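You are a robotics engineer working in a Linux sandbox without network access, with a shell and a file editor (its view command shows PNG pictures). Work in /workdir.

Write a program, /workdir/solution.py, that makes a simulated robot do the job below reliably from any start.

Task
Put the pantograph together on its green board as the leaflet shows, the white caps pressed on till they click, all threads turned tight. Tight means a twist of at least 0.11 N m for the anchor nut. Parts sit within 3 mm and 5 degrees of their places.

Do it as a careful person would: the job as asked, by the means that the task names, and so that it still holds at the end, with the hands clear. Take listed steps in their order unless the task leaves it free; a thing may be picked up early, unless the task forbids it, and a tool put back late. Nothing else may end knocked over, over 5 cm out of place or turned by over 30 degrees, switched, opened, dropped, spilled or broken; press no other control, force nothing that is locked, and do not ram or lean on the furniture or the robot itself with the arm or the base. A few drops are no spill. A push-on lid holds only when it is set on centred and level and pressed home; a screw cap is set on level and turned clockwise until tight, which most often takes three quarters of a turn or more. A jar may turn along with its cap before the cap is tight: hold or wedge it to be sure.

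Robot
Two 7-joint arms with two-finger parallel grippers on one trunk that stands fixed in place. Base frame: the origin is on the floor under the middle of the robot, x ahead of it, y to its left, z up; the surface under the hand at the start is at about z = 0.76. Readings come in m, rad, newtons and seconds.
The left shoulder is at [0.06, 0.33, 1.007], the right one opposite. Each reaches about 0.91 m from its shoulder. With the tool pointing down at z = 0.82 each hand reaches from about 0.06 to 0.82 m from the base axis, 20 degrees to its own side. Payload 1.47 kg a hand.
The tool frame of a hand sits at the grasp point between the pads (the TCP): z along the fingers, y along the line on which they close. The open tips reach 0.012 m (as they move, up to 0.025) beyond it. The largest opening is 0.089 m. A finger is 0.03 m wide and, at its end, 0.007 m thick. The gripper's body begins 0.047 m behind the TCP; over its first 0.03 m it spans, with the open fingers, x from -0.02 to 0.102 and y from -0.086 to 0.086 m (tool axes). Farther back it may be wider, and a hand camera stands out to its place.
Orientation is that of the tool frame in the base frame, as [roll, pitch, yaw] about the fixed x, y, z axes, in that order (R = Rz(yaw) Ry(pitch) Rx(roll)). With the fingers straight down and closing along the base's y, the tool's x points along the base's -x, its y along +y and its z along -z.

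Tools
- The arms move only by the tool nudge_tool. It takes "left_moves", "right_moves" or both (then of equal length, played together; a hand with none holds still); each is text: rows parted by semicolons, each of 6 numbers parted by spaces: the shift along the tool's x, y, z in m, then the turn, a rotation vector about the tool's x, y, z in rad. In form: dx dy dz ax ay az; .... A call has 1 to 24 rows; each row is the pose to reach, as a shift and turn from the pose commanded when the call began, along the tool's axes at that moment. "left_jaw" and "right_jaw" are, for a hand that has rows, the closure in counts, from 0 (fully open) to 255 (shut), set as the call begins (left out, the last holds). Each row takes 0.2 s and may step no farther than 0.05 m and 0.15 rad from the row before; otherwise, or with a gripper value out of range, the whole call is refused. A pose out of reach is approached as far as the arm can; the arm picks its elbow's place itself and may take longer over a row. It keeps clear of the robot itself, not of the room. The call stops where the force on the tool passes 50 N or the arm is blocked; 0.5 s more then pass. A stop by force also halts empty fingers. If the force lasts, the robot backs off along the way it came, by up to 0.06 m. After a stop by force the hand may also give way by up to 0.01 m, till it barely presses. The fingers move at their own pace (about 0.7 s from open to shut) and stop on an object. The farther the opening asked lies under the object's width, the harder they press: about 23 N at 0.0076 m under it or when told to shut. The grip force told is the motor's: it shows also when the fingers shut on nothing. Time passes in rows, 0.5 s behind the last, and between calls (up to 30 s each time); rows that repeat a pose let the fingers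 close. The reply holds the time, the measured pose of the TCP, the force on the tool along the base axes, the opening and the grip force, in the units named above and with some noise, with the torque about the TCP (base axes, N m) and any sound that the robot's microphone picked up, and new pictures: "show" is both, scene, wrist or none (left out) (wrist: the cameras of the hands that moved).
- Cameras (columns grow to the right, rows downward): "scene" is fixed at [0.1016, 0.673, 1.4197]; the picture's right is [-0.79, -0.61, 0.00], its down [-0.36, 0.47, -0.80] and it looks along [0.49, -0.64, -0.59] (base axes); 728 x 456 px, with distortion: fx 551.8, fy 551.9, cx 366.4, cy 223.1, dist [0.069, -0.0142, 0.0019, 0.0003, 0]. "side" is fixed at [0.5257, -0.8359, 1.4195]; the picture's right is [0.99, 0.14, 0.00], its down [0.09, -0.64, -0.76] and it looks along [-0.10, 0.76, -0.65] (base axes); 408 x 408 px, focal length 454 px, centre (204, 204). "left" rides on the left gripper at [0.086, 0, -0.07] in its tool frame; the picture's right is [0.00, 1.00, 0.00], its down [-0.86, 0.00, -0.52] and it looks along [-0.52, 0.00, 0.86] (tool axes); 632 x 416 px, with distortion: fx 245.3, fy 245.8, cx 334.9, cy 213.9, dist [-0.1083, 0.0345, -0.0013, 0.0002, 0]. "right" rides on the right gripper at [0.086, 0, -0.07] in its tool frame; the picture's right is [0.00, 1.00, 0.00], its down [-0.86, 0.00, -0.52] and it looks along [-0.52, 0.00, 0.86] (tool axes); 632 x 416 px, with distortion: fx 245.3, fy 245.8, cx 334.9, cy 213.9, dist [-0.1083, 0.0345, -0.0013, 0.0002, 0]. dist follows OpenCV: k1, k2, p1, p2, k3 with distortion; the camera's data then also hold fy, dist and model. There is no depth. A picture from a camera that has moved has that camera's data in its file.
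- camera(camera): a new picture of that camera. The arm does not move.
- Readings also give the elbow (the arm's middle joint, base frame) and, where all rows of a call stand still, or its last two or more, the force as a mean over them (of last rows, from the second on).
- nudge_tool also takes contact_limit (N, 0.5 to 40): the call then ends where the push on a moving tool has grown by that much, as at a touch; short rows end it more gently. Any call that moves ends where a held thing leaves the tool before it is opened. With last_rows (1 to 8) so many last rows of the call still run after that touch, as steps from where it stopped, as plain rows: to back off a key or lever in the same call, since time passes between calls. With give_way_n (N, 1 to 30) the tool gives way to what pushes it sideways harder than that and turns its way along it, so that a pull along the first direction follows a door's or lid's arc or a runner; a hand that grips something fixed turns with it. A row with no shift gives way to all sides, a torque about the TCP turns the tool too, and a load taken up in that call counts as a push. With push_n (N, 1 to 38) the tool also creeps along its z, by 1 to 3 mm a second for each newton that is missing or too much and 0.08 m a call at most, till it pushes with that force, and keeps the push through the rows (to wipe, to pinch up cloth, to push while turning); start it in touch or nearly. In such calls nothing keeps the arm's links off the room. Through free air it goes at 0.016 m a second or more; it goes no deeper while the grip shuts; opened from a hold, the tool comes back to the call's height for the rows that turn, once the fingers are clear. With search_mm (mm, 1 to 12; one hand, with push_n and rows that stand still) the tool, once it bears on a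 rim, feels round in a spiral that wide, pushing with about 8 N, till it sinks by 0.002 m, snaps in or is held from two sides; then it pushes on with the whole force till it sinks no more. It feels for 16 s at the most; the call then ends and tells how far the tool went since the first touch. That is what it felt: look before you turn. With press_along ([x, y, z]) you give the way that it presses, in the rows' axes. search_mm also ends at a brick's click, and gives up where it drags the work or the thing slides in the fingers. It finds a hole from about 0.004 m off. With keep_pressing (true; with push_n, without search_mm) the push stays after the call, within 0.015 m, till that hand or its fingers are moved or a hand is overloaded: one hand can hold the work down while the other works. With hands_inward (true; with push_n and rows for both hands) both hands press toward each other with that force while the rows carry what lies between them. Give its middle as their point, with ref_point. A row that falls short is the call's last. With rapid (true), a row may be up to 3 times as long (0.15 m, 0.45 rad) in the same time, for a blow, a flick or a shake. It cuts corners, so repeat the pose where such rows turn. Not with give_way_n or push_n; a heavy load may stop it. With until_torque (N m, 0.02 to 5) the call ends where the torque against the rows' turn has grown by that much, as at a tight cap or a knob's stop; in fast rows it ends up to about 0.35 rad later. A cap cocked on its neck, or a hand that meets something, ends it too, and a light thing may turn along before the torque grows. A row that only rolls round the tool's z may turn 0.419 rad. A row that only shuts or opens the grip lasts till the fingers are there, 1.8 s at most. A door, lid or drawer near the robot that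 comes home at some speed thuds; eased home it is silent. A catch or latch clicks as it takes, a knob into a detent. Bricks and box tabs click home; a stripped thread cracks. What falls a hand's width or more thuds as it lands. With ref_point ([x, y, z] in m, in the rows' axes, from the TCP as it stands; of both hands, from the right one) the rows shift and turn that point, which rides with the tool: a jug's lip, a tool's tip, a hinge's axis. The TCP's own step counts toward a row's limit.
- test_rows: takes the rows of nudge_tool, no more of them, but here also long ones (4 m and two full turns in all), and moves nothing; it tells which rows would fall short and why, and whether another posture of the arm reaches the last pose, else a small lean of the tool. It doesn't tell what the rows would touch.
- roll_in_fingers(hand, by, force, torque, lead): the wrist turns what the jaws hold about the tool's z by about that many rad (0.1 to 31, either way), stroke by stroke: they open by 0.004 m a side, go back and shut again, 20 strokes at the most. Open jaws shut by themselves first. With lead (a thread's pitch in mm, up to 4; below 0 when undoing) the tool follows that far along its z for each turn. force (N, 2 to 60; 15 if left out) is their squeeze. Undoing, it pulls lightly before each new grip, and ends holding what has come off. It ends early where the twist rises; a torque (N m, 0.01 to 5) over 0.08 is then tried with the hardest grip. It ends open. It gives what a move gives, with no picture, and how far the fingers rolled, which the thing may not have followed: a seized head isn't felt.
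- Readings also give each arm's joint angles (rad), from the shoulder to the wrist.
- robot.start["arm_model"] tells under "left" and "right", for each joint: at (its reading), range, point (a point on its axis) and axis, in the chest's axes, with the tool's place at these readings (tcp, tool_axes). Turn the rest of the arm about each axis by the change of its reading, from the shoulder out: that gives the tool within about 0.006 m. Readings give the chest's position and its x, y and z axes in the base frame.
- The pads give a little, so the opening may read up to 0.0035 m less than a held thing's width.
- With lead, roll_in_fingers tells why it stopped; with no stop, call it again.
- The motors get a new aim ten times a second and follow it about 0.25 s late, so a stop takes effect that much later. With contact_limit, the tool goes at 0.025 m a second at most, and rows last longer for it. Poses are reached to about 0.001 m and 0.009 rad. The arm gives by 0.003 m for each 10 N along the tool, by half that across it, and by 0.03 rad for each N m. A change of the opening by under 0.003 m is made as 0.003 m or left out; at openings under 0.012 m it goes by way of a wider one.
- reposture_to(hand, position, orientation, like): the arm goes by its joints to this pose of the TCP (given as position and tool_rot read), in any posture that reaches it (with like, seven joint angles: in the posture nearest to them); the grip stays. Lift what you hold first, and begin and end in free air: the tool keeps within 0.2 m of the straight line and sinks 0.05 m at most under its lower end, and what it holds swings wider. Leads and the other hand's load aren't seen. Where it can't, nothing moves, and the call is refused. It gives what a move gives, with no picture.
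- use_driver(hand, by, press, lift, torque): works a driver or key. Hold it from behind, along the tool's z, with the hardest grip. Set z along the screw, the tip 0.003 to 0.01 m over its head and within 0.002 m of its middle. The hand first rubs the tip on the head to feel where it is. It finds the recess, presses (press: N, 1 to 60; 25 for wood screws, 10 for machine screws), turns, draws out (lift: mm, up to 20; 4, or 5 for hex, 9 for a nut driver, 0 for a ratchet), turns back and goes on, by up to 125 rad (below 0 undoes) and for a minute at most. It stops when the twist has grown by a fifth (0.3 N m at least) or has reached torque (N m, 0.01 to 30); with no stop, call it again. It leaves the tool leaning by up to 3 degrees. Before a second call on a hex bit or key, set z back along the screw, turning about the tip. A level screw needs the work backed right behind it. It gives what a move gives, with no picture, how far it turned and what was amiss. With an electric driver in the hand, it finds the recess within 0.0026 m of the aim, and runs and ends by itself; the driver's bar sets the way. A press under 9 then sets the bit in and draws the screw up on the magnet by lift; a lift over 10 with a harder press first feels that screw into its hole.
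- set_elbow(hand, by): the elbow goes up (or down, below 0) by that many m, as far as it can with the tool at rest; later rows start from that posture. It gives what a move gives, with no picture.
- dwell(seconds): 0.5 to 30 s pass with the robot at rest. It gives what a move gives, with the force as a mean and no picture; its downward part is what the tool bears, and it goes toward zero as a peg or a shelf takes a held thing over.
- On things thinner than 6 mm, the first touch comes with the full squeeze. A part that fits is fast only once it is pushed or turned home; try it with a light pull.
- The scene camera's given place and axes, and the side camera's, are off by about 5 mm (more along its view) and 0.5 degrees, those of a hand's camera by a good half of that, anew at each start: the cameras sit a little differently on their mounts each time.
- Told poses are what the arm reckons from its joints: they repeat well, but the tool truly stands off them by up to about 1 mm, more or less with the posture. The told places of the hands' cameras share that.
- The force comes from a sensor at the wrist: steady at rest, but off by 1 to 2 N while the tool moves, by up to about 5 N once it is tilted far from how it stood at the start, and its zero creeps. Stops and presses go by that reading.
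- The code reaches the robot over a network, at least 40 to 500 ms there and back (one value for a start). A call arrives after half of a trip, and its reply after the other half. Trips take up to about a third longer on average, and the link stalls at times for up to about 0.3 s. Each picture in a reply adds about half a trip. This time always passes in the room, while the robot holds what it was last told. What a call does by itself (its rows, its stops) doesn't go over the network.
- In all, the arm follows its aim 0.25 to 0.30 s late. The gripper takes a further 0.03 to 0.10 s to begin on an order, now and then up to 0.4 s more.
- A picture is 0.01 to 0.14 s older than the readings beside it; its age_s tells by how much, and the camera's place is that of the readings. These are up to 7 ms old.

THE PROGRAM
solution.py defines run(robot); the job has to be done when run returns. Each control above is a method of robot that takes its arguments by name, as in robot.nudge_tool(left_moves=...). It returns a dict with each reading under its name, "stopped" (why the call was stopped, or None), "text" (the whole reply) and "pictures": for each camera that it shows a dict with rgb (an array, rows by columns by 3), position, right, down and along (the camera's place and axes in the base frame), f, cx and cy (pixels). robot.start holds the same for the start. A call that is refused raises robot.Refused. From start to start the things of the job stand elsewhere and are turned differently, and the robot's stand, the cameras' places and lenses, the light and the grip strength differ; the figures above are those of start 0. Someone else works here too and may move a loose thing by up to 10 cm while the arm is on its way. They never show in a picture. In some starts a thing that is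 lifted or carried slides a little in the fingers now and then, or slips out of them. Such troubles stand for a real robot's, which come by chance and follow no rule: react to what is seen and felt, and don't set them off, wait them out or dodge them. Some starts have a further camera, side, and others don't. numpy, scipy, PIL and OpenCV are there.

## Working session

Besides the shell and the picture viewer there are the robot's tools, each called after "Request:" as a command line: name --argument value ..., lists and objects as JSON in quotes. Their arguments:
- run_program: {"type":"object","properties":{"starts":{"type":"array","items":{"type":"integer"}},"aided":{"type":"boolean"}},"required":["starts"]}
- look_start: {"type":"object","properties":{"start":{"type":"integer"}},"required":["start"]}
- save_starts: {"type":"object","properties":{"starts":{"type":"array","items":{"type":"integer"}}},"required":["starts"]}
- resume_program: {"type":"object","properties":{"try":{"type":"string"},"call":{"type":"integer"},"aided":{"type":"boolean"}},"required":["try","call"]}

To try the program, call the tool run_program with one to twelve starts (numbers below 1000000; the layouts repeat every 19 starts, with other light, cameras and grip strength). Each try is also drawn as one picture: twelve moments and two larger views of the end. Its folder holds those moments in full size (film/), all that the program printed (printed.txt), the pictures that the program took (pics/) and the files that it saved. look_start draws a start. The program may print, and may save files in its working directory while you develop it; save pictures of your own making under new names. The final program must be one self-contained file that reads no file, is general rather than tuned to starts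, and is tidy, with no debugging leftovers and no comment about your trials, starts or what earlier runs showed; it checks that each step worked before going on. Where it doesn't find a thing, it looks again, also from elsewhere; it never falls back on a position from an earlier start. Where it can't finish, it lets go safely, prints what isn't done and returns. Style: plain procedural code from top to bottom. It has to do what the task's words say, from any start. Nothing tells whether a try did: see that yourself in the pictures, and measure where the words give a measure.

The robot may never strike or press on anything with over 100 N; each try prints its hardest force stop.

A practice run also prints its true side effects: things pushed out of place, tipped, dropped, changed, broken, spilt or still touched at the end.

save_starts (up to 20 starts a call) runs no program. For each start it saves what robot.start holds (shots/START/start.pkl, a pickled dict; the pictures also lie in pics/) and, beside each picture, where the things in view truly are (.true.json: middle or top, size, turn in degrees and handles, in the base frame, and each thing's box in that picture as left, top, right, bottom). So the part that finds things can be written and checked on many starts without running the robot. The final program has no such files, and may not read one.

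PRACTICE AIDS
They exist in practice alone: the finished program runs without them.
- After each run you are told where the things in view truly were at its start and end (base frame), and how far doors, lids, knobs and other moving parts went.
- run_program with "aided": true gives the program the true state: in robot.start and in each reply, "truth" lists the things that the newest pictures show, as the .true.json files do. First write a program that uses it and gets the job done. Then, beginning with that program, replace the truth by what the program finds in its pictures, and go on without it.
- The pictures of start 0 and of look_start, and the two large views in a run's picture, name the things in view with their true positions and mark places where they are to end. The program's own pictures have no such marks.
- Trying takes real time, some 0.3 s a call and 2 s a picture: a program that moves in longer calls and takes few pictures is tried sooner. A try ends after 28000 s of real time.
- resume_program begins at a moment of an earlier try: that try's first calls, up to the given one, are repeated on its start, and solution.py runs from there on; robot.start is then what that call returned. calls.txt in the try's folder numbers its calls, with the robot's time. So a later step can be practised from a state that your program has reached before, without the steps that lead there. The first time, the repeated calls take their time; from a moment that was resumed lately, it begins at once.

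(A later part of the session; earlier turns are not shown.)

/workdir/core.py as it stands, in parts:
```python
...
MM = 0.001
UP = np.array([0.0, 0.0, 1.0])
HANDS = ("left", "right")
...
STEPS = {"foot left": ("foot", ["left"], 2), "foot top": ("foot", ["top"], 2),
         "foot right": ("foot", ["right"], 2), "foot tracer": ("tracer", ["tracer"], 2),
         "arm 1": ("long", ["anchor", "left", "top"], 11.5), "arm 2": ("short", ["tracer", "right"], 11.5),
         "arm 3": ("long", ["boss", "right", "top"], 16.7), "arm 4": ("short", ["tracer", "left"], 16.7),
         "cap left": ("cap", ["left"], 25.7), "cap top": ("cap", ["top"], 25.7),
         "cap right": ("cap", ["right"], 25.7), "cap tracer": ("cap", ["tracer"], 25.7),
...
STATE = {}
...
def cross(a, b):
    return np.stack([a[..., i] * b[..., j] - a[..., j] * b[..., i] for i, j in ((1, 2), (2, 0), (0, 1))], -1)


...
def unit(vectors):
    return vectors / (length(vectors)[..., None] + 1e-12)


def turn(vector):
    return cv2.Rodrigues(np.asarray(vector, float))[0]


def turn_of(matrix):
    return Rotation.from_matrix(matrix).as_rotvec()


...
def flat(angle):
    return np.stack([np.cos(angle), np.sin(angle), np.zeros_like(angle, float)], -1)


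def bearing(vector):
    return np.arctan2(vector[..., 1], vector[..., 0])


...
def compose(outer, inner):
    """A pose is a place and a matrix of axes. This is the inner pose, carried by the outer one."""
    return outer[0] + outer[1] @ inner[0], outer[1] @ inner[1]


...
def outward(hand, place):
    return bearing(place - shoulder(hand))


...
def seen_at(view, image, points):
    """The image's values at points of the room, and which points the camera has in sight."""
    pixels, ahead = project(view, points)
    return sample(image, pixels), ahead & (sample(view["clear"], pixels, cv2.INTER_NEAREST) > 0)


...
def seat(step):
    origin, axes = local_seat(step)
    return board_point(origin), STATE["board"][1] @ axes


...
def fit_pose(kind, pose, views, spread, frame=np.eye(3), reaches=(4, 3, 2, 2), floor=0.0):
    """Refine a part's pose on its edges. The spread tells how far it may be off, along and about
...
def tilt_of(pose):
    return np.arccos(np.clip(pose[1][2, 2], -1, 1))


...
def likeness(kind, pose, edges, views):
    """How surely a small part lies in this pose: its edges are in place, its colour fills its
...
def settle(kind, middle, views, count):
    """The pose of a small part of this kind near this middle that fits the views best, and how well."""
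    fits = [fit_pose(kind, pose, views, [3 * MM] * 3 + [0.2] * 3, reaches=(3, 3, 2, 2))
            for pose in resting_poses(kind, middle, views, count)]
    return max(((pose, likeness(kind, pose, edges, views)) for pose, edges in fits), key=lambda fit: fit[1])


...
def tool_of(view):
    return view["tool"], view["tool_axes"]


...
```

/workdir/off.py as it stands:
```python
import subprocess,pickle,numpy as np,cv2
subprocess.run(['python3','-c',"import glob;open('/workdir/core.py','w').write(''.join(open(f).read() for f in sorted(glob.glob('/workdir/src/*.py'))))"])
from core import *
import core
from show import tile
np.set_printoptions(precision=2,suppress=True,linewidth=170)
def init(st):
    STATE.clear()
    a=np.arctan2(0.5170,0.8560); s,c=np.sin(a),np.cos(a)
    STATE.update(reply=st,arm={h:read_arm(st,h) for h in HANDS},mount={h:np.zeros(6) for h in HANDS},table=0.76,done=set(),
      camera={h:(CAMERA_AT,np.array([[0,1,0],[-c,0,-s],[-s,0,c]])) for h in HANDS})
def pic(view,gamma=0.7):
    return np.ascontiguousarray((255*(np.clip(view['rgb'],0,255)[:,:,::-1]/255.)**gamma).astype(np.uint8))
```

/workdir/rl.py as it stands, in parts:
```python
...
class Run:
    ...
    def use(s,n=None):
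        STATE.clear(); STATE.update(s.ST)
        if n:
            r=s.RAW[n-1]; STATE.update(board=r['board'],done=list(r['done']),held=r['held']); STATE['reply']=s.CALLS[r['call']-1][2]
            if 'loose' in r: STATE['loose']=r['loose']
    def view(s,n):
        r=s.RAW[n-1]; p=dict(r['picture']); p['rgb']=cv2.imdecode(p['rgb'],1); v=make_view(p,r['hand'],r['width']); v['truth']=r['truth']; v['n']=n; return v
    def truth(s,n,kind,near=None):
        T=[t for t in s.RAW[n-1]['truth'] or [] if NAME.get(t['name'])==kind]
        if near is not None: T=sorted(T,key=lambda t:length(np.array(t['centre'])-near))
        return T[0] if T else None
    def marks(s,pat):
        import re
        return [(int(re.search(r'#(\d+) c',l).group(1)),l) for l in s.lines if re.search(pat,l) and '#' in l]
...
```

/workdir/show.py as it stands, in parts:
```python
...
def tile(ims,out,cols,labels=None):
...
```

```bash
cd /workdir && cat held.py | head -40; for s in 0 1 3 5; do grep -h "calibrated" runs/028_start$s/printed.txt; done; grep -v "^   board\|^   in hand\|blobs\|^   level\|^  arm\|^hover\|^gripped\|^  ends cap\|rolled" runs/028_start3/printed.txt | cut -c1-150 | sed -n '5,100p'
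```

```text
from rl import *
OFF={'foot':9,'tracer':9,'cap':0,'nut':-2.5,'ring':0,'holder':-1,'long':0,'short':0}
def rep(R):
    for n,l in R.marks('^gripped'):
        kind=l.split()[1]
        ns=[n]+[m for m in range(n+1,n+4) if m<=len(R.RAW) and R.RAW[m-1]['held']]
        out=[]
        for m in ns:
            R.use(m); v=R.view(m); g=(R.RAW[m]['held'] if m<len(R.RAW) and R.RAW[m]['held'] else R.RAW[m-1]['held'])
            if not g: continue
            est=compose(tool_of(v),g['grip']); c=est[0]+est[1][:,2]*OFF[kind]*MM
            t=R.truth(m,kind,c)
            if t is None: out.append('none'); continue
            tc=np.array(t['centre'])
            out.append('%s tilt %d err %s'%(np.round((tc-v['tool'])@v['tool_axes']*1000,1),t['tilt'],np.round((c-tc)@v['tool_axes']*1000,1)))
        print(n,kind,v['hand'][0],' | '.join(out))
if __name__=='__main__':
    import sys
    for a in sys.argv[2:]: rep(Run(int(sys.argv[1]),int(a)))
calibrated right 0.95 [-0.3 -0.2 7.6 -2.3 0.1 0.5] [0.588 -0.026 0.772] #8 c14
calibrated left 0.97 [-1.4 1.3 1.2 -2.5 8.0 2.8] [0.588 -0.025 0.772] #16 c25
calibrated right 0.98 [3.0 -0.3 2.4 -4.8 -1.3 3.3] [0.581 -0.076 0.772] #8 c13
calibrated left 0.97 [-0.7 0.9 0.6 -0.8 -1.1 0.2] [0.581 -0.077 0.772] #16 c24
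calibrated right 0.95 [3.3 -2.2 0.8 -3.5 -1.3 -3.9] [0.581 -0.08 0.772] #8 c14
calibrated left 0.94 [2.2 3.0 0.9 -2.5 10.1 9.6] [0.581 -0.081 0.772] #16 c25
calibrated right 0.98 [-0.8 1.5 -1.8 -7.7 3.9 -3.6] [0.676 -0.019 0.772] #8 c14
calibrated left 0.91 [-0.2 -0.1 4.3 2.0 -1.7 -5.1] [0.678 -0.02 0.772] #16 c25
inspect foot 0.88 [0.519 -0.484 0.767] 1.43 [0.13 0.13 0.13] #32 c46
PLAN foot left right 0.80 [0.0 0.0 24.9] 0.00 30.00 0.00 194.60 #32 c46
   touch [0.0 -0.2 4.2] [0.7 0.0 0.2] #36 c54
   eased -2.47 [-1.2 -0.6 3.6] #36 c55
check foot left [[-0.7 -0.6 -0.5] [-0.7 -0.6 -0.5]] 2.40 0.56 0.70 #39 c60
inspect foot 0.92 [0.597 -0.483 0.767] 0.78 [0.13 0.13 0.13] #42 c63
PLAN foot top right 1.20 [-5.0 0.0 25.9] 15.00 0.00 0.34 254.80 #42 c63
   touch [0.3 0.3 -0.3] [-0.4 -0.3 1.9] #46 c72
check foot top [[-0.2 -0.2 -0.6] [-0.2 -0.2 -0.6]] 2.59 0.54 0.85 #49 c77
inspect foot 0.95 [0.434 -0.353 0.771] 25.00 [0.13 0.13 0.13] #52 c81
SET DOWN foot right right 0.73 [0.0 0.0 21.9] -20.00 [0.5 -0.316 0.773] 0.00 1.65 #52 c81
inspect foot 0.90 [0.502 -0.316 0.773] 2.12 [0.13 0.13 0.13] #57 c94
PLAN foot right right 0.65 [0.0 0.0 23.9] 0.00 15.00 0.00 360.00 #57 c94
   touch [-0.2 0.0 3.9] [0.1 0.0 0.5] #61 c101
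   eased -2.30 [-1.9 -0.2 4.1] #61 c102
check foot right [[-0.5 -0.7 -0.6] [-0.5 -0.7 -0.6]] 1.79 0.56 0.70 #64 c107
inspect tracer 1.07 [0.568 -0.328 0.773] 1.55 [0.13 0.13 0.13] #67 c111
PLAN foot tracer right 0.65 [0.0 0.0 23.9] 0.00 30.00 0.00 420.90 #67 c111
   touch [-0.2 -0.3 4.9] [0.2 0.2 0.3] #71 c118
   eased -0.25 [0.0 0.5 -0.3] #71 c119
check foot tracer [[-0.6 -1.1 -0.6] [-0.6 -1.1 -0.6]] 1.76 0.67 0.89 #74 c124
inspect long 0.86 [0.575 0.251 0.777] 0.15 [0.17 0.17 0.17] #77 c128
PLAN arm 1 left 0.23 [-29.9 0.0 24.6] -4.89 -39.00 0.00 481.90 #77 c128
   touch [0.9 -0.3 19.1] [0.6 0.2 1.1] #81 c137
   eased 16.71 [0.8 0.1 3.8] #81 c138
   touch [-0.4 0.4 1.3] [-0.3 0.5 0.8] #82 c141
check arm 1 [[0.1 -0.2 -0.0] [0.2 -0.1 0.4]] 0.16 0.72 0.81 #85 c146
inspect short 0.86 [0.582 0.151 0.777] 0.90 [0.17 0.17 0.17] #88 c150
PLAN arm 2 left 0.01 [0.0 0.0 19.5] -0.05 -39.21 0.00 549.60 #88 c150
   touch [0.4 -0.4 1.6] [-0.1 0.0 0.6] #92 c157
check arm 2 [[0.4 -0.4 0.4] [0.4 -0.4 0.3]] 0.40 0.77 0.84 #95 c162
inspect long 0.88 [0.571 0.301 0.777] 0.83 [0.17 0.17 0.17] #98 c165
PLAN arm 3 left 0.44 [29.9 0.0 24.6] 5.07 38.97 0.00 601.70 #98 c165
   touch [-0.124 0.549 0.804] [-0.3 0.4 0.2] #102 c173
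check arm 3 [[0.4 -0.4 0.7] [0.2 -0.1 0.5]] 1.19 0.82 0.79 #105 c179
inspect short 0.86 [0.579 0.201 0.777] 0.47 [0.17 0.17 0.17] #108 c182
PLAN arm 4 left 0.06 [0.0 0.0 19.5] 0.01 39.11 0.00 659.20 #108 c182
   touch [0.3 -0.1 12.3] [-0.2 -0.4 0.3] #112 c189
   eased 9.83 [-1.1 0.5 3.5] #112 c190
   touch [0.8 0.1 12.2] [0.2 0.1 0.6] #113 c193
   eased 9.93 [-0.7 0.8 3.5] #113 c194
   touch [0.9 -0.2 12.1] [0.2 0.4 0.6] #114 c197
   eased 10.02 [0.1 0.8 4.1] #114 c198
   touch [-0.4 0.5 -0.4] [0.3 0.4 0.4] #115 c201
check arm 4 [[0.3 0.4 -0.2] [0.4 0.3 -0.1]] 1.25 0.76 0.85 #118 c207
inspect cap 1.11 [0.653 -0.312 0.773] 0.51 [0.13 0.13 0.13] #121 c211
PLAN cap left right 0.28 [0.0 0.0 19.5] 0.00 30.00 0.00 745.10 #121 c211
   touch [0.9 0.1 6.5] [0.0 -0.4 0.7] #125 c218
   eased 4.44 [0.0 0.0 3.9] #125 c219
   touch [0.3 -0.2 6.8] [0.3 0.5 0.8] #126 c222
   eased 4.56 [-0.3 0.3 4.0] #126 c223
   touch [0.5 0.7 7.0] [-0.4 0.0 0.7] #127 c226
   eased 4.87 [0.0 0.0 4.1] #127 c227
   touch [-0.4 0.4 0.5] [0.1 -0.2 1.3] #128 c230
   pressed 20 [1.3 1.1 -2.2] 1 #128 c231
check cap left [[0.1 0.2 0.3] [0.1 0.2 0.3]] 1.22 0.75 0.90 #131 c236
inspect cap 1.15 [0.441 -0.438 0.773] 1.47 [0.13 0.13 0.15] #134 c240
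PLAN cap top right 0.42 [9.5 0.0 19.5] 0.00 45.00 0.00 830.40 #134 c240
   touch [0.2 0.3 1.3] [0.0 -0.5 0.7] #138 c249
   pressed 20 [1.3 1.0 -1.9] 1 #138 c250
check cap top [[0.4 -0.5 0.3] [0.4 -0.5 0.3]] 1.23 0.74 0.90 #141 c255
inspect cap 1.17 [0.46 -0.29 0.773] 0.59 [0.13 0.13 0.13] #144 c259
PLAN cap right right 0.28 [0.0 0.0 19.5] 0.00 15.00 0.00 896.70 #144 c259
   touch [0.5 0.2 7.2] [-0.2 -0.2 0.9] #148 c266
   eased 4.97 [-1.4 0.0 4.9] #148 c267
   touch [-0.4 0.056 0.818] [-1.0 0.1 0.6] #149 c270
   pressed 20 [1.5 0.2 -0.5] 0 #149 c271
check cap right [[-0.4 -0.6 1.3] [-0.4 -0.6 1.3]] 1.14 0.71 0.90 #152 c276
   pressed 26 [0.7 0.0 -1.4] 1 #152 c279
check cap right [[-0.3 -0.5 0.0] [-0.3 -0.5 0.0]] 0.93 0.73 0.90 #155 c283
inspect cap 1.14 [0.534 -0.403 0.773] 0.96 [0.13 0.13 0.15] #158 c287
PLAN cap tracer right 0.29 [0.0 0.0 19.5] 0.00 30.00 0.00 990.10 #158 c287
   touch [0.1 0.1 6.4] [0.0 -0.4 0.8] #162 c294
   eased -1.06 [-1.0 -0.4 2.6] #162 c295
   pressed 20 [1.0 0.7 -1.1] 0 #162 c296
check cap tracer [[-0.3 -0.2 1.2] [-0.3 -0.2 1.2]] 1.34 0.75 0.90 #165 c301
   pressed 26 [1.4 0.7 -1.3] 1 #165 c304
check cap tracer [[-0.1 -0.1 -0.0] [-0.1 -0.1 -0.0]] 2.07 0.71 0.90 #168 c308
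  ends nut [9.77 -37.01] #171 c312
inspect nut 0.89 [0.53 -0.262 0.771] 43.93 [0.13 0.13 0.13] #171 c312
SET DOWN nut left 0.62 [-5.0 0.0 20.4] -5.10 [0.508 -0.14 0.782] 14.90 0.00 #171 c312
  ends nut [3.63 -32.08] #176 c329
inspect nut 0.90 [0.51 -0.143 0.781] 0.27 [0.13 0.11 0.13] #176 c329
PLAN nut right 0.00 [0.0 0.0 19.4] 0.00 60.00 0.00 1133.60 #176 c329
   touch [0.2 0.2 10.3] [-0.6 0.2 0.7] #180 c336
   eased 8.30 [0.3 0.9 3.0] #180 c337
   touch [0.3 0.4 10.0] [0.0 0.2 0.4] #181 c340
   eased 8.03 [0.6 0.0 4.2] #181 c341
   touch [-0.4 -0.1 10.1] [0.1 0.6 0.8] #182 c344
   eased 8.10 [-0.5 1.1 3.4] #182 c345
   touch [-0.1 0.8 9.7] [-0.6 -0.2 0.5] #183 c348
   eased 2.08 [-0.9 0.0 2.8] #183 c349
   eased 1.98 [-0.2 1.1 3.7] #183 c350
check nut [[0.1 0.2 0.4] [0.1 0.2 0.4]] 2.58 0.62 0.79 #186 c360
  ends holder [18.26 13.85] #189 c363
  ends holder [-8.34] #189 c363
```

```bash
cd /workdir && cat > miss.py <<'EOF'
from rl import *
import sys,re
OFF={'foot':9,'tracer':9,'cap':0,'nut':-2.5,'ring':0,'holder':-1,'long':0,'short':0}
def rows(R):
    out=[]
    for n,l in R.marks('^PLAN'):
        step=re.match(r'PLAN (.*?) (left|right) [0-9]',l).group(1); kind=STEPS[step][0]
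        T=[m for m,_ in R.marks('^   touch') if m>n]
        C=[m for m,l2 in R.marks('^check '+step) if m>n]
        if not T or not C or T[0]>C[0]: continue
        m=T[0]; R.use(m); v=R.view(m); STATE['board']=R.RAW[m]['board']
        held=R.RAW[m]['held'] or R.RAW[m-1]['held']
        est=compose(tool_of(v),held['grip']); c=est[0]+est[1][:,2]*OFF[kind]*MM
        t=R.truth(m,kind,c); s=seat(step)[0]+UP*OFF[kind]*MM; ts=R.truth(C[0],kind,s)
        if t is None or ts is None: continue
        y=v['tool_axes'][:,1]; F=np.array([cross(y,-UP),y,UP])
        eh=F@(c-t['centre'])*1000; es=F@(s-ts['centre'])*1000
        out.append((step,kind,v['hand'],eh,es,sum(n<x<C[0] for x in T),np.degrees(bearing(F[0]))))
    return out
if __name__=='__main__':
    A=[]
    for a in sys.argv[1:]:
        r,s=map(int,a.split(':')); x=rows(Run(r,s)); A+=x
        for h in HANDS:
            y=[e for e in x if e[2]==h]
            if y: print(a,h,len(y),'hand',np.mean([e[3] for e in y],0),'seat',np.mean([e[4] for e in y],0),'miss',np.mean([e[4]-e[3] for e in y],0),[e[5] for e in y])
    for k in OFF:
        y=[e for e in A if e[1]==k]
        if y: print(k,len(y),'hand',np.mean([e[3] for e in y],0),np.std([e[3] for e in y],0),'seat',np.mean([e[4] for e in y],0),np.std([e[4] for e in y],0),'miss',np.mean([e[4]-e[3] for e in y],0),np.std([e[4]-e[3] for e in y],0))
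EOF
python3 miss.py 27:6 27:25 28:0 28:1 28:3 28:5
```

```text
27:6 left 7 hand [0.13 0.47 0.01] seat [ 0.3   0.03 -0.1 ] miss [ 0.17 -0.44 -0.11] [1, 1, 4, 1, 1, 1, 1]
27:6 right 7 hand [-0.22  0.11  0.22] seat [ 42.41 -28.49   2.04] miss [ 42.63 -28.6    1.82] [1, 1, 1, 1, 1, 1, 3]
27:25 left 5 hand [-0.15 -0.45  0.42] seat [-0.3  -0.17  0.52] miss [-0.15  0.29  0.1 ] [1, 1, 1, 1, 1]
27:25 right 10 hand [-0.87 -0.67  0.14] seat [-0.51 -0.01 -0.05] miss [ 0.36  0.66 -0.18] [4, 1, 1, 1, 1, 1, 1, 6, 1, 1]
28:0 right 2 hand [-0.23  0.38 -0.  ] seat [-0.09  0.35  0.29] miss [ 0.14 -0.02  0.29] [1, 1]
28:1 left 4 hand [-0.83  0.78  0.56] seat [-0.58  0.64  0.37] miss [ 0.25 -0.14 -0.19] [1, 1, 1, 4]
28:1 right 11 hand [-0.43 -0.26 -0.52] seat [10.28  5.77  1.36] miss [10.7   6.03  1.88] [1, 1, 1, 1, 1, 1, 4, 1, 2, 8, 1]
28:3 left 4 hand [0.05 0.14 0.35] seat [-0.03  0.19  0.32] miss [-0.08  0.05 -0.03] [2, 1, 1, 4]
28:3 right 11 hand [0.1  0.47 0.  ] seat [ 0.36  0.58 -0.14] miss [ 0.26  0.11 -0.15] [1, 1, 1, 1, 4, 1, 2, 1, 4, 1, 1]
28:5 right 2 hand [ 0.31 -0.83  0.02] seat [ 0.02 -0.38  0.  ] miss [-0.3   0.45 -0.02] [1, 1]
foot 16 hand [0.12 0.02 0.01] [0.69 0.55 0.25] seat [0.29 0.05 0.03] [0.54 0.61 0.22] miss [0.17 0.03 0.02] [0.56 0.47 0.36]
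tracer 4 hand [-0.54 -0.13  0.14] [0.16 0.45 0.38] seat [ 0.13 -0.23 -0.  ] [0.39 0.73 0.12] miss [ 0.67 -0.1  -0.14] [0.42 0.5  0.41]
cap 16 hand [-0.63 -0.18  0.06] [0.63 0.67 0.25] seat [-0.3  -0.12 -0.48] [0.6  0.66 0.6 ] miss [ 0.33  0.06 -0.54] [0.66 0.42 0.67]
nut 5 hand [-0.32 -0.06 -0.09] [0.58 0.34 0.37] seat [ 59.92 -40.05   2.81] [119.61  80.6    7.36] miss [ 60.25 -39.98   2.9 ] [119.6   80.73   7.17]
ring 2 hand [-0.35 -0.03 -0.12] [0.82 0.57 0.41] seat [-0.82  0.16  0.31] [0.75 0.43 0.  ] miss [-0.47  0.19  0.43] [0.07 0.13 0.41]
holder 4 hand [-0.07  0.03 -1.01] [0.56 0.39 1.5 ] seat [28.17 17.44  4.79] [48.55 30.11 14.27] miss [28.24 17.41  5.8 ] [48.47 30.17 14.28]
long 8 hand [0.02 0.2  0.46] [0.57 0.45 0.33] seat [-0.32  0.11  0.05] [0.67 0.43 0.66] miss [-0.33 -0.09 -0.41] [0.39 0.45 0.47]
short 8 hand [-0.46  0.23  0.3 ] [1.19 0.6  0.63] seat [-0.18  0.53  0.67] [0.94 0.42 0.41] miss [0.28 0.3  0.36] [0.45 0.54 0.76]
```

```bash
cd /workdir && cat > x.py <<'EOF'
from rl import *
import re
D=[]
for r,s in ((27,6),(27,25),(28,0),(28,1),(28,3),(28,5)):
    R=Run(r,s)
    for l in R.lines:
        m=re.match(r'   touch \[(\S+) (\S+) (\S+)\].* c(\d+)',l)
        if not m: continue
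        c=int(m.group(4)); n,k,rep,aim=R.CALLS[c-1]; h='left' if 'left_moves' in k else 'right'
        prev=R.CALLS[c-2]
        a=aim[h]  # aim at the start of the touch call
        r0=(np.array(prev[2][h+'_position'])-a[0])*1000
        last=np.array(k[h+'_moves'].split(';')[-1].split(),float); first=np.array(k[h+'_moves'].split(';')[0].split(),float)
        goal=a[0]+a[1]@last[:3]; r1=(np.array(rep[h+'_position'])-goal)*1000
        d=(a[1]@first[:3])*1000
        o=outward(h,goal); F=np.array([flat(o),flat(o+np.pi/2)])
        rot=turn_of(Rotation.from_euler('xyz',rep[h+'_tool_rot']).as_matrix()@(a[1]@turn(last[3:])).T)*1000
        rot0=turn_of(Rotation.from_euler('xyz',prev[2][h+'_tool_rot']).as_matrix()@(a[1]).T)*1000
        D.append(np.r_[F@r0,F@r1,F@d,a[2],F@rot0,F@rot,rot0[2],rot[2]])
D=np.array(D); print(len(D)); print('mean',D.mean(0)); print('std ',D.std(0))
for j in (0,1):
    X=np.c_[np.ones(len(D)),D[:,j],D[:,4+j]]; b=np.linalg.lstsq(X,D[:,2+j],rcond=None)[0]; print(j,b,np.std(D[:,2+j]-X@b))
for j in (0,1): print(np.corrcoef(D[:,7+j],D[:,9+j])[0,1])
print(np.corrcoef(D[:,11],D[:,12])[0,1])
print(np.round(D[::4,:7],1))
EOF
python3 x.py
```

```text
101
mean [-0.04  0.03  0.12  0.04 -0.04  0.04  4.39 -0.06 -0.32 -0.22 -0.07 -0.39 -0.4 ]
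std  [0.24 0.23 0.34 0.35 0.53 0.66 3.32 2.04 1.84 3.11 2.78 2.13 2.78]
0 [0.15 0.36 0.18] 0.31479919307141696
1 [0.03 0.26 0.09] 0.3351326260614532
0.5414101723615645
0.5426726867667196
0.5794950950996579
[[-0.1 -0.1  0.3  0.  -0.1  0.   7. ]
 [ 0.2  0.2  0.1  0.2 -0.2  0.   7. ]
 [ 0.   0.   0.3 -0.3 -1.2  0.7  0. ]
 [ 0.1 -0.2 -0.1 -0.3 -0.  -0.   7. ]
 [ 0.   0.   0.5 -0.6  0.  -0.4  0. ]
 [-0.2  0.3  0.   0.5 -0.  -0.1  7. ]
 [ 0.2  0.3 -0.1 -0.3 -0.2 -0.1  7. ]
 [-0.2  0.2  0.3 -0.  -0.  -0.6  7. ]
 [ 0.2 -0.1  0.2 -0.4 -0.1  0.1  7. ]
 [ 0.   0.   0.3 -0.1  1.  -0.2  0. ]
 [ 0.5 -0.1  0.2 -0.5  0.1 -0.1  7. ]
 [-0.6  0.3 -0.4  0.6  0.1 -0.1  7. ]
 [-0.2 -0.4 -0.3 -0.2  0.1 -0.2  7. ]
 [ 0.   0.   0.3  1.2  0.   0.8  0. ]
 [-0.2  0.3  0.1  0.2  0.  -0.   7. ]
 [ 0.   0.  -0.   0.2 -1.   0.1  0. ]
 [-0.7  0.6 -0.2 -0.  -0.1  0.2  7. ]
 [ 0.   0.   0.6 -0.1  1.9 -0.4  0. ]
 [-0.7 -0.1  0.3  0.1  0.  -0.1  7. ]
 [-0.2 -0.2 -0.3 -0.2 -0.   0.1  7. ]
 [-0.1 -0.4 -0.5  0.3  0.1 -0.   7. ]
 [ 0.   0.  -0.6  0.2 -0.8 -1.4  0. ]
 [ 0.   0.  -0.1  0.5 -2.1  0.1  0. ]
 [ 0.2  0.4  0.1  0.  -0.2 -0.1  7. ]
 [ 0.   0.   0.5  0.6 -0.6 -0.5  0. ]
 [-0.3 -0.3  0.4  0.1 -0.1  0.1  7. ]]
```

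```bash
cd /workdir && cat > hold3.py <<'EOF'
from rl import *
import sys
def strips(v,pose):
    o,z=pose[0],pose[1][:,2]; side=unit(cross(z,o-v['place']))
    zs=np.arange(8,30.1,0.25)*MM; ss=np.arange(-6,6.1,0.25)*MM
    return [seen_at(v,v['rgb'],o+sg*zs[None,:,None]*z+ss[:,None,None]*side)[0] for sg in (1,-1)]
def cases(items):
    for r,s in items:
        R=Run(r,s)
        for n,l in R.marks('^inspect holder [01]')[:2]:
            R.use(n); V=[R.view(m) for m in range(n-2,n+1)]; t=R.truth(n,'holder')
            if t is None: continue
            pose,sc=settle('holder',np.array(t['centre']),V,8)
            y=np.radians(t['yaw'])
            yield (r,s,n),V,pose,t
if __name__=='__main__':
    ims=[];lab=[]
    for key,V,pose,t in cases([(27,25),(27,6),(28,1),(28,3)]):
        print(key,t['yaw'],t['tilt'],np.degrees(bearing(pose[1][:,2])).round(),np.degrees(tilt_of(pose)).round())
        for v in V:
            a,b=strips(v,pose); im=pic({'rgb':np.vstack([a,b])},0.7)
            ims.append(cv2.resize(im,None,fx=2,fy=2,interpolation=cv2.INTER_NEAREST)); lab.append('%d %d'%(key[1],v['n']))
    tile(ims,'v/a.png',6,lab)
EOF
python3 hold3.py
```

```text
(27, 25, 207) -24.0 90 -115.0 91.0
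(27, 6, 193) -24.0 90 -114.0 91.0
(27, 6, 198) -90.0 90 -179.0 93.0
(28, 1, 177) -82.0 110 -177.0 111.0
(28, 1, 207) -83.0 111 -177.0 111.0
(28, 3, 189) 63.0 90 -28.0 94.0
(28, 3, 194) -45.0 90 -135.0 91.0
```

View /workdir/v/a.png

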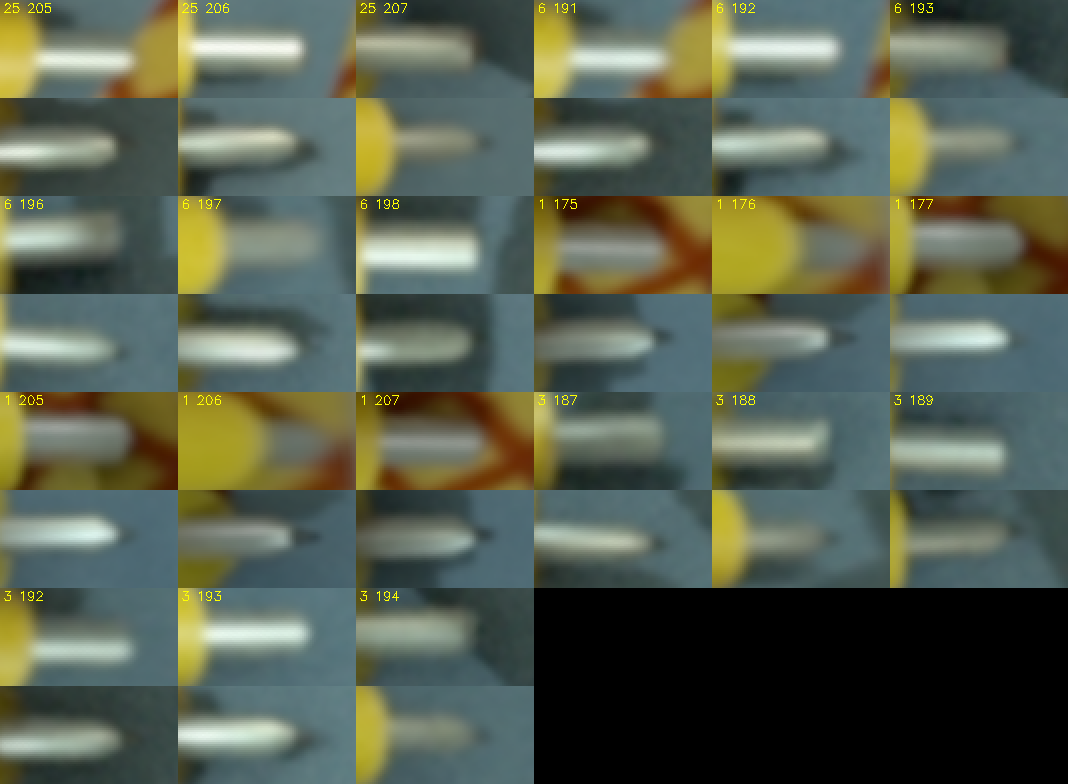

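```bash
cd /workdir && cat > hold4.py <<'EOF'
from hold3 import *
def ridge(v,o,z):
    side=unit(cross(z,o-v['place']))
    zs=np.arange(22.5,26.1,0.5)*MM; ss=np.arange(-3.5,3.6,0.25)*MM
    val=np.log(seen_at(v,v['rgb'],o+zs[None,:,None]*z+ss[:,None,None]*side)[0].sum(-1)+20).mean(1)
    r=np.minimum(val[:-16],val[16:])-val[8:-8]
    return r.max()
def taper(v,o,z):
    side=unit(cross(z,o-v['place']))
    ss=np.arange(-4.5,4.6,0.25)*MM; zs=np.arange(13,26.1,0.5)*MM
    rgb=seen_at(v,v['rgb'],o+zs[None,:,None]*z+ss[:,None,None]*side)[0]
    return rgb
if __name__=='__main__':
  for key,V,pose,t in cases([(27,25),(27,6),(28,1),(28,3)]):
    o,z=pose[0],pose[1][:,2]
    a=np.array([[ridge(v,o,-z),ridge(v,o,z)] for v in V])*100
    fl=(pose[0],pose[1]*[1,-1,-1]); f2,e2=fit_pose('holder',fl,V,[3*MM]*3+[0.2]*3,reaches=(3,3,2,2)); f1,e1=fit_pose('holder',pose,V,[3*MM]*3+[0.2]*3,reaches=(3,3,2,2))
    b=np.array([[ridge(v,f2[0],f2[1][:,2]),ridge(v,f2[0],-f2[1][:,2])] for v in V])*100
    print(key,a.T.round(0).tolist(),(a[:,0]-a[:,1]).sum().round(),'flipped fit',(b[:,0]-b[:,1]).sum().round(),'edges',round(e1,3),round(e2,3),'like',round(likeness('holder',f1,e1,V),3),round(likeness('holder',f2,e2,V),3))
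EOF
python3 hold4.py; cat ds.py | head -30
```

```text
(27, 25, 207) [[5.0, 36.0, 9.0], [-9.0, -13.0, -4.0]] 76.0 flipped fit 65.0 edges 0.558 0.556 like 0.98 0.978
(27, 6, 193) [[2.0, 30.0, 5.0], [-9.0, -16.0, 7.0]] 54.0 flipped fit 41.0 edges 0.537 0.547 like 0.963 0.973
(27, 6, 198) [[10.0, 19.0, 3.0], [-11.0, -13.0, -7.0]] 62.0 flipped fit 38.0 edges 0.58 0.564 like 0.992 0.976
(28, 1, 177) [[22.0, 10.0, 4.0], [-24.0, -8.0, -5.0]] 74.0 flipped fit 57.0 edges 0.69 0.624 like 0.993 0.923
(28, 1, 207) [[5.0, 22.0, 24.0], [3.0, -7.0, -29.0]] 83.0 flipped fit 65.0 edges 0.675 0.612 like 0.978 0.914
(28, 3, 189) [[15.0, 8.0, 2.0], [-15.0, -1.0, -0.0]] 42.0 flipped fit 43.0 edges 0.531 0.517 like 0.956 0.94
(28, 3, 194) [[-0.0, 30.0, 10.0], [-4.0, -14.0, 1.0]] 56.0 flipped fit 43.0 edges 0.545 0.546 like 0.968 0.968
from off import *
import glob,re,sys,time
def dsets():
    return {int(re.search(r'start(\d+)',d).group(1)):d for d in sorted(glob.glob('/workdir/runs/02[1-3]_start*'))}
def dload(start,tags=None,hand=None):
    L,S=pickle.load(open(dsets()[start]+'/log.pkl','rb')); STATE.clear(); STATE.update(S); L=dict(L)
    V=[]
    for r in L['raw']:
        t=r['tag'] if isinstance(r['tag'],str) else r['tag'][0]
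        if (tags and t not in tags) or (hand and r['hand']!=hand): continue
        p=dict(r['picture']); p['rgb']=cv2.imdecode(p['rgb'],1)
        v=make_view(p,r['hand'],r['width']); v['tag']=r['tag']; v['truth']=r['truth']; V.append(v)
    if hand:
        STATE['board']=L['board '+hand]; STATE['tint']={}
        C=[]
        for r in L['raw']:
            if r['tag']=='cal' and r['hand']==hand:
                p=dict(r['picture']); p['rgb']=cv2.imdecode(p['rgb'],1); C.append(make_view(p,hand,r['width']))
        measure_tint(C); L['cal']=C
    return V,L
NAME={'pivot foot':'foot','tracer foot':'tracer','pivot cap':'cap','anchor nut':'nut','ring weight':'ring','lead holder':'holder','long arm':'long','short arm':'short'}
def truths(V):
    T=[]
    for v in V:
        for t in v['truth'] or []:
            if t['name'] in NAME and not any(u['kind']==NAME[t['name']] and length(u['c']-t['centre'])<0.004 for u in T):
                T.append(dict(kind=NAME[t['name']],c=np.array(t['centre']),tilt=t['tilt'],yaw=t['yaw']))
    return T
from vw import overlay
```

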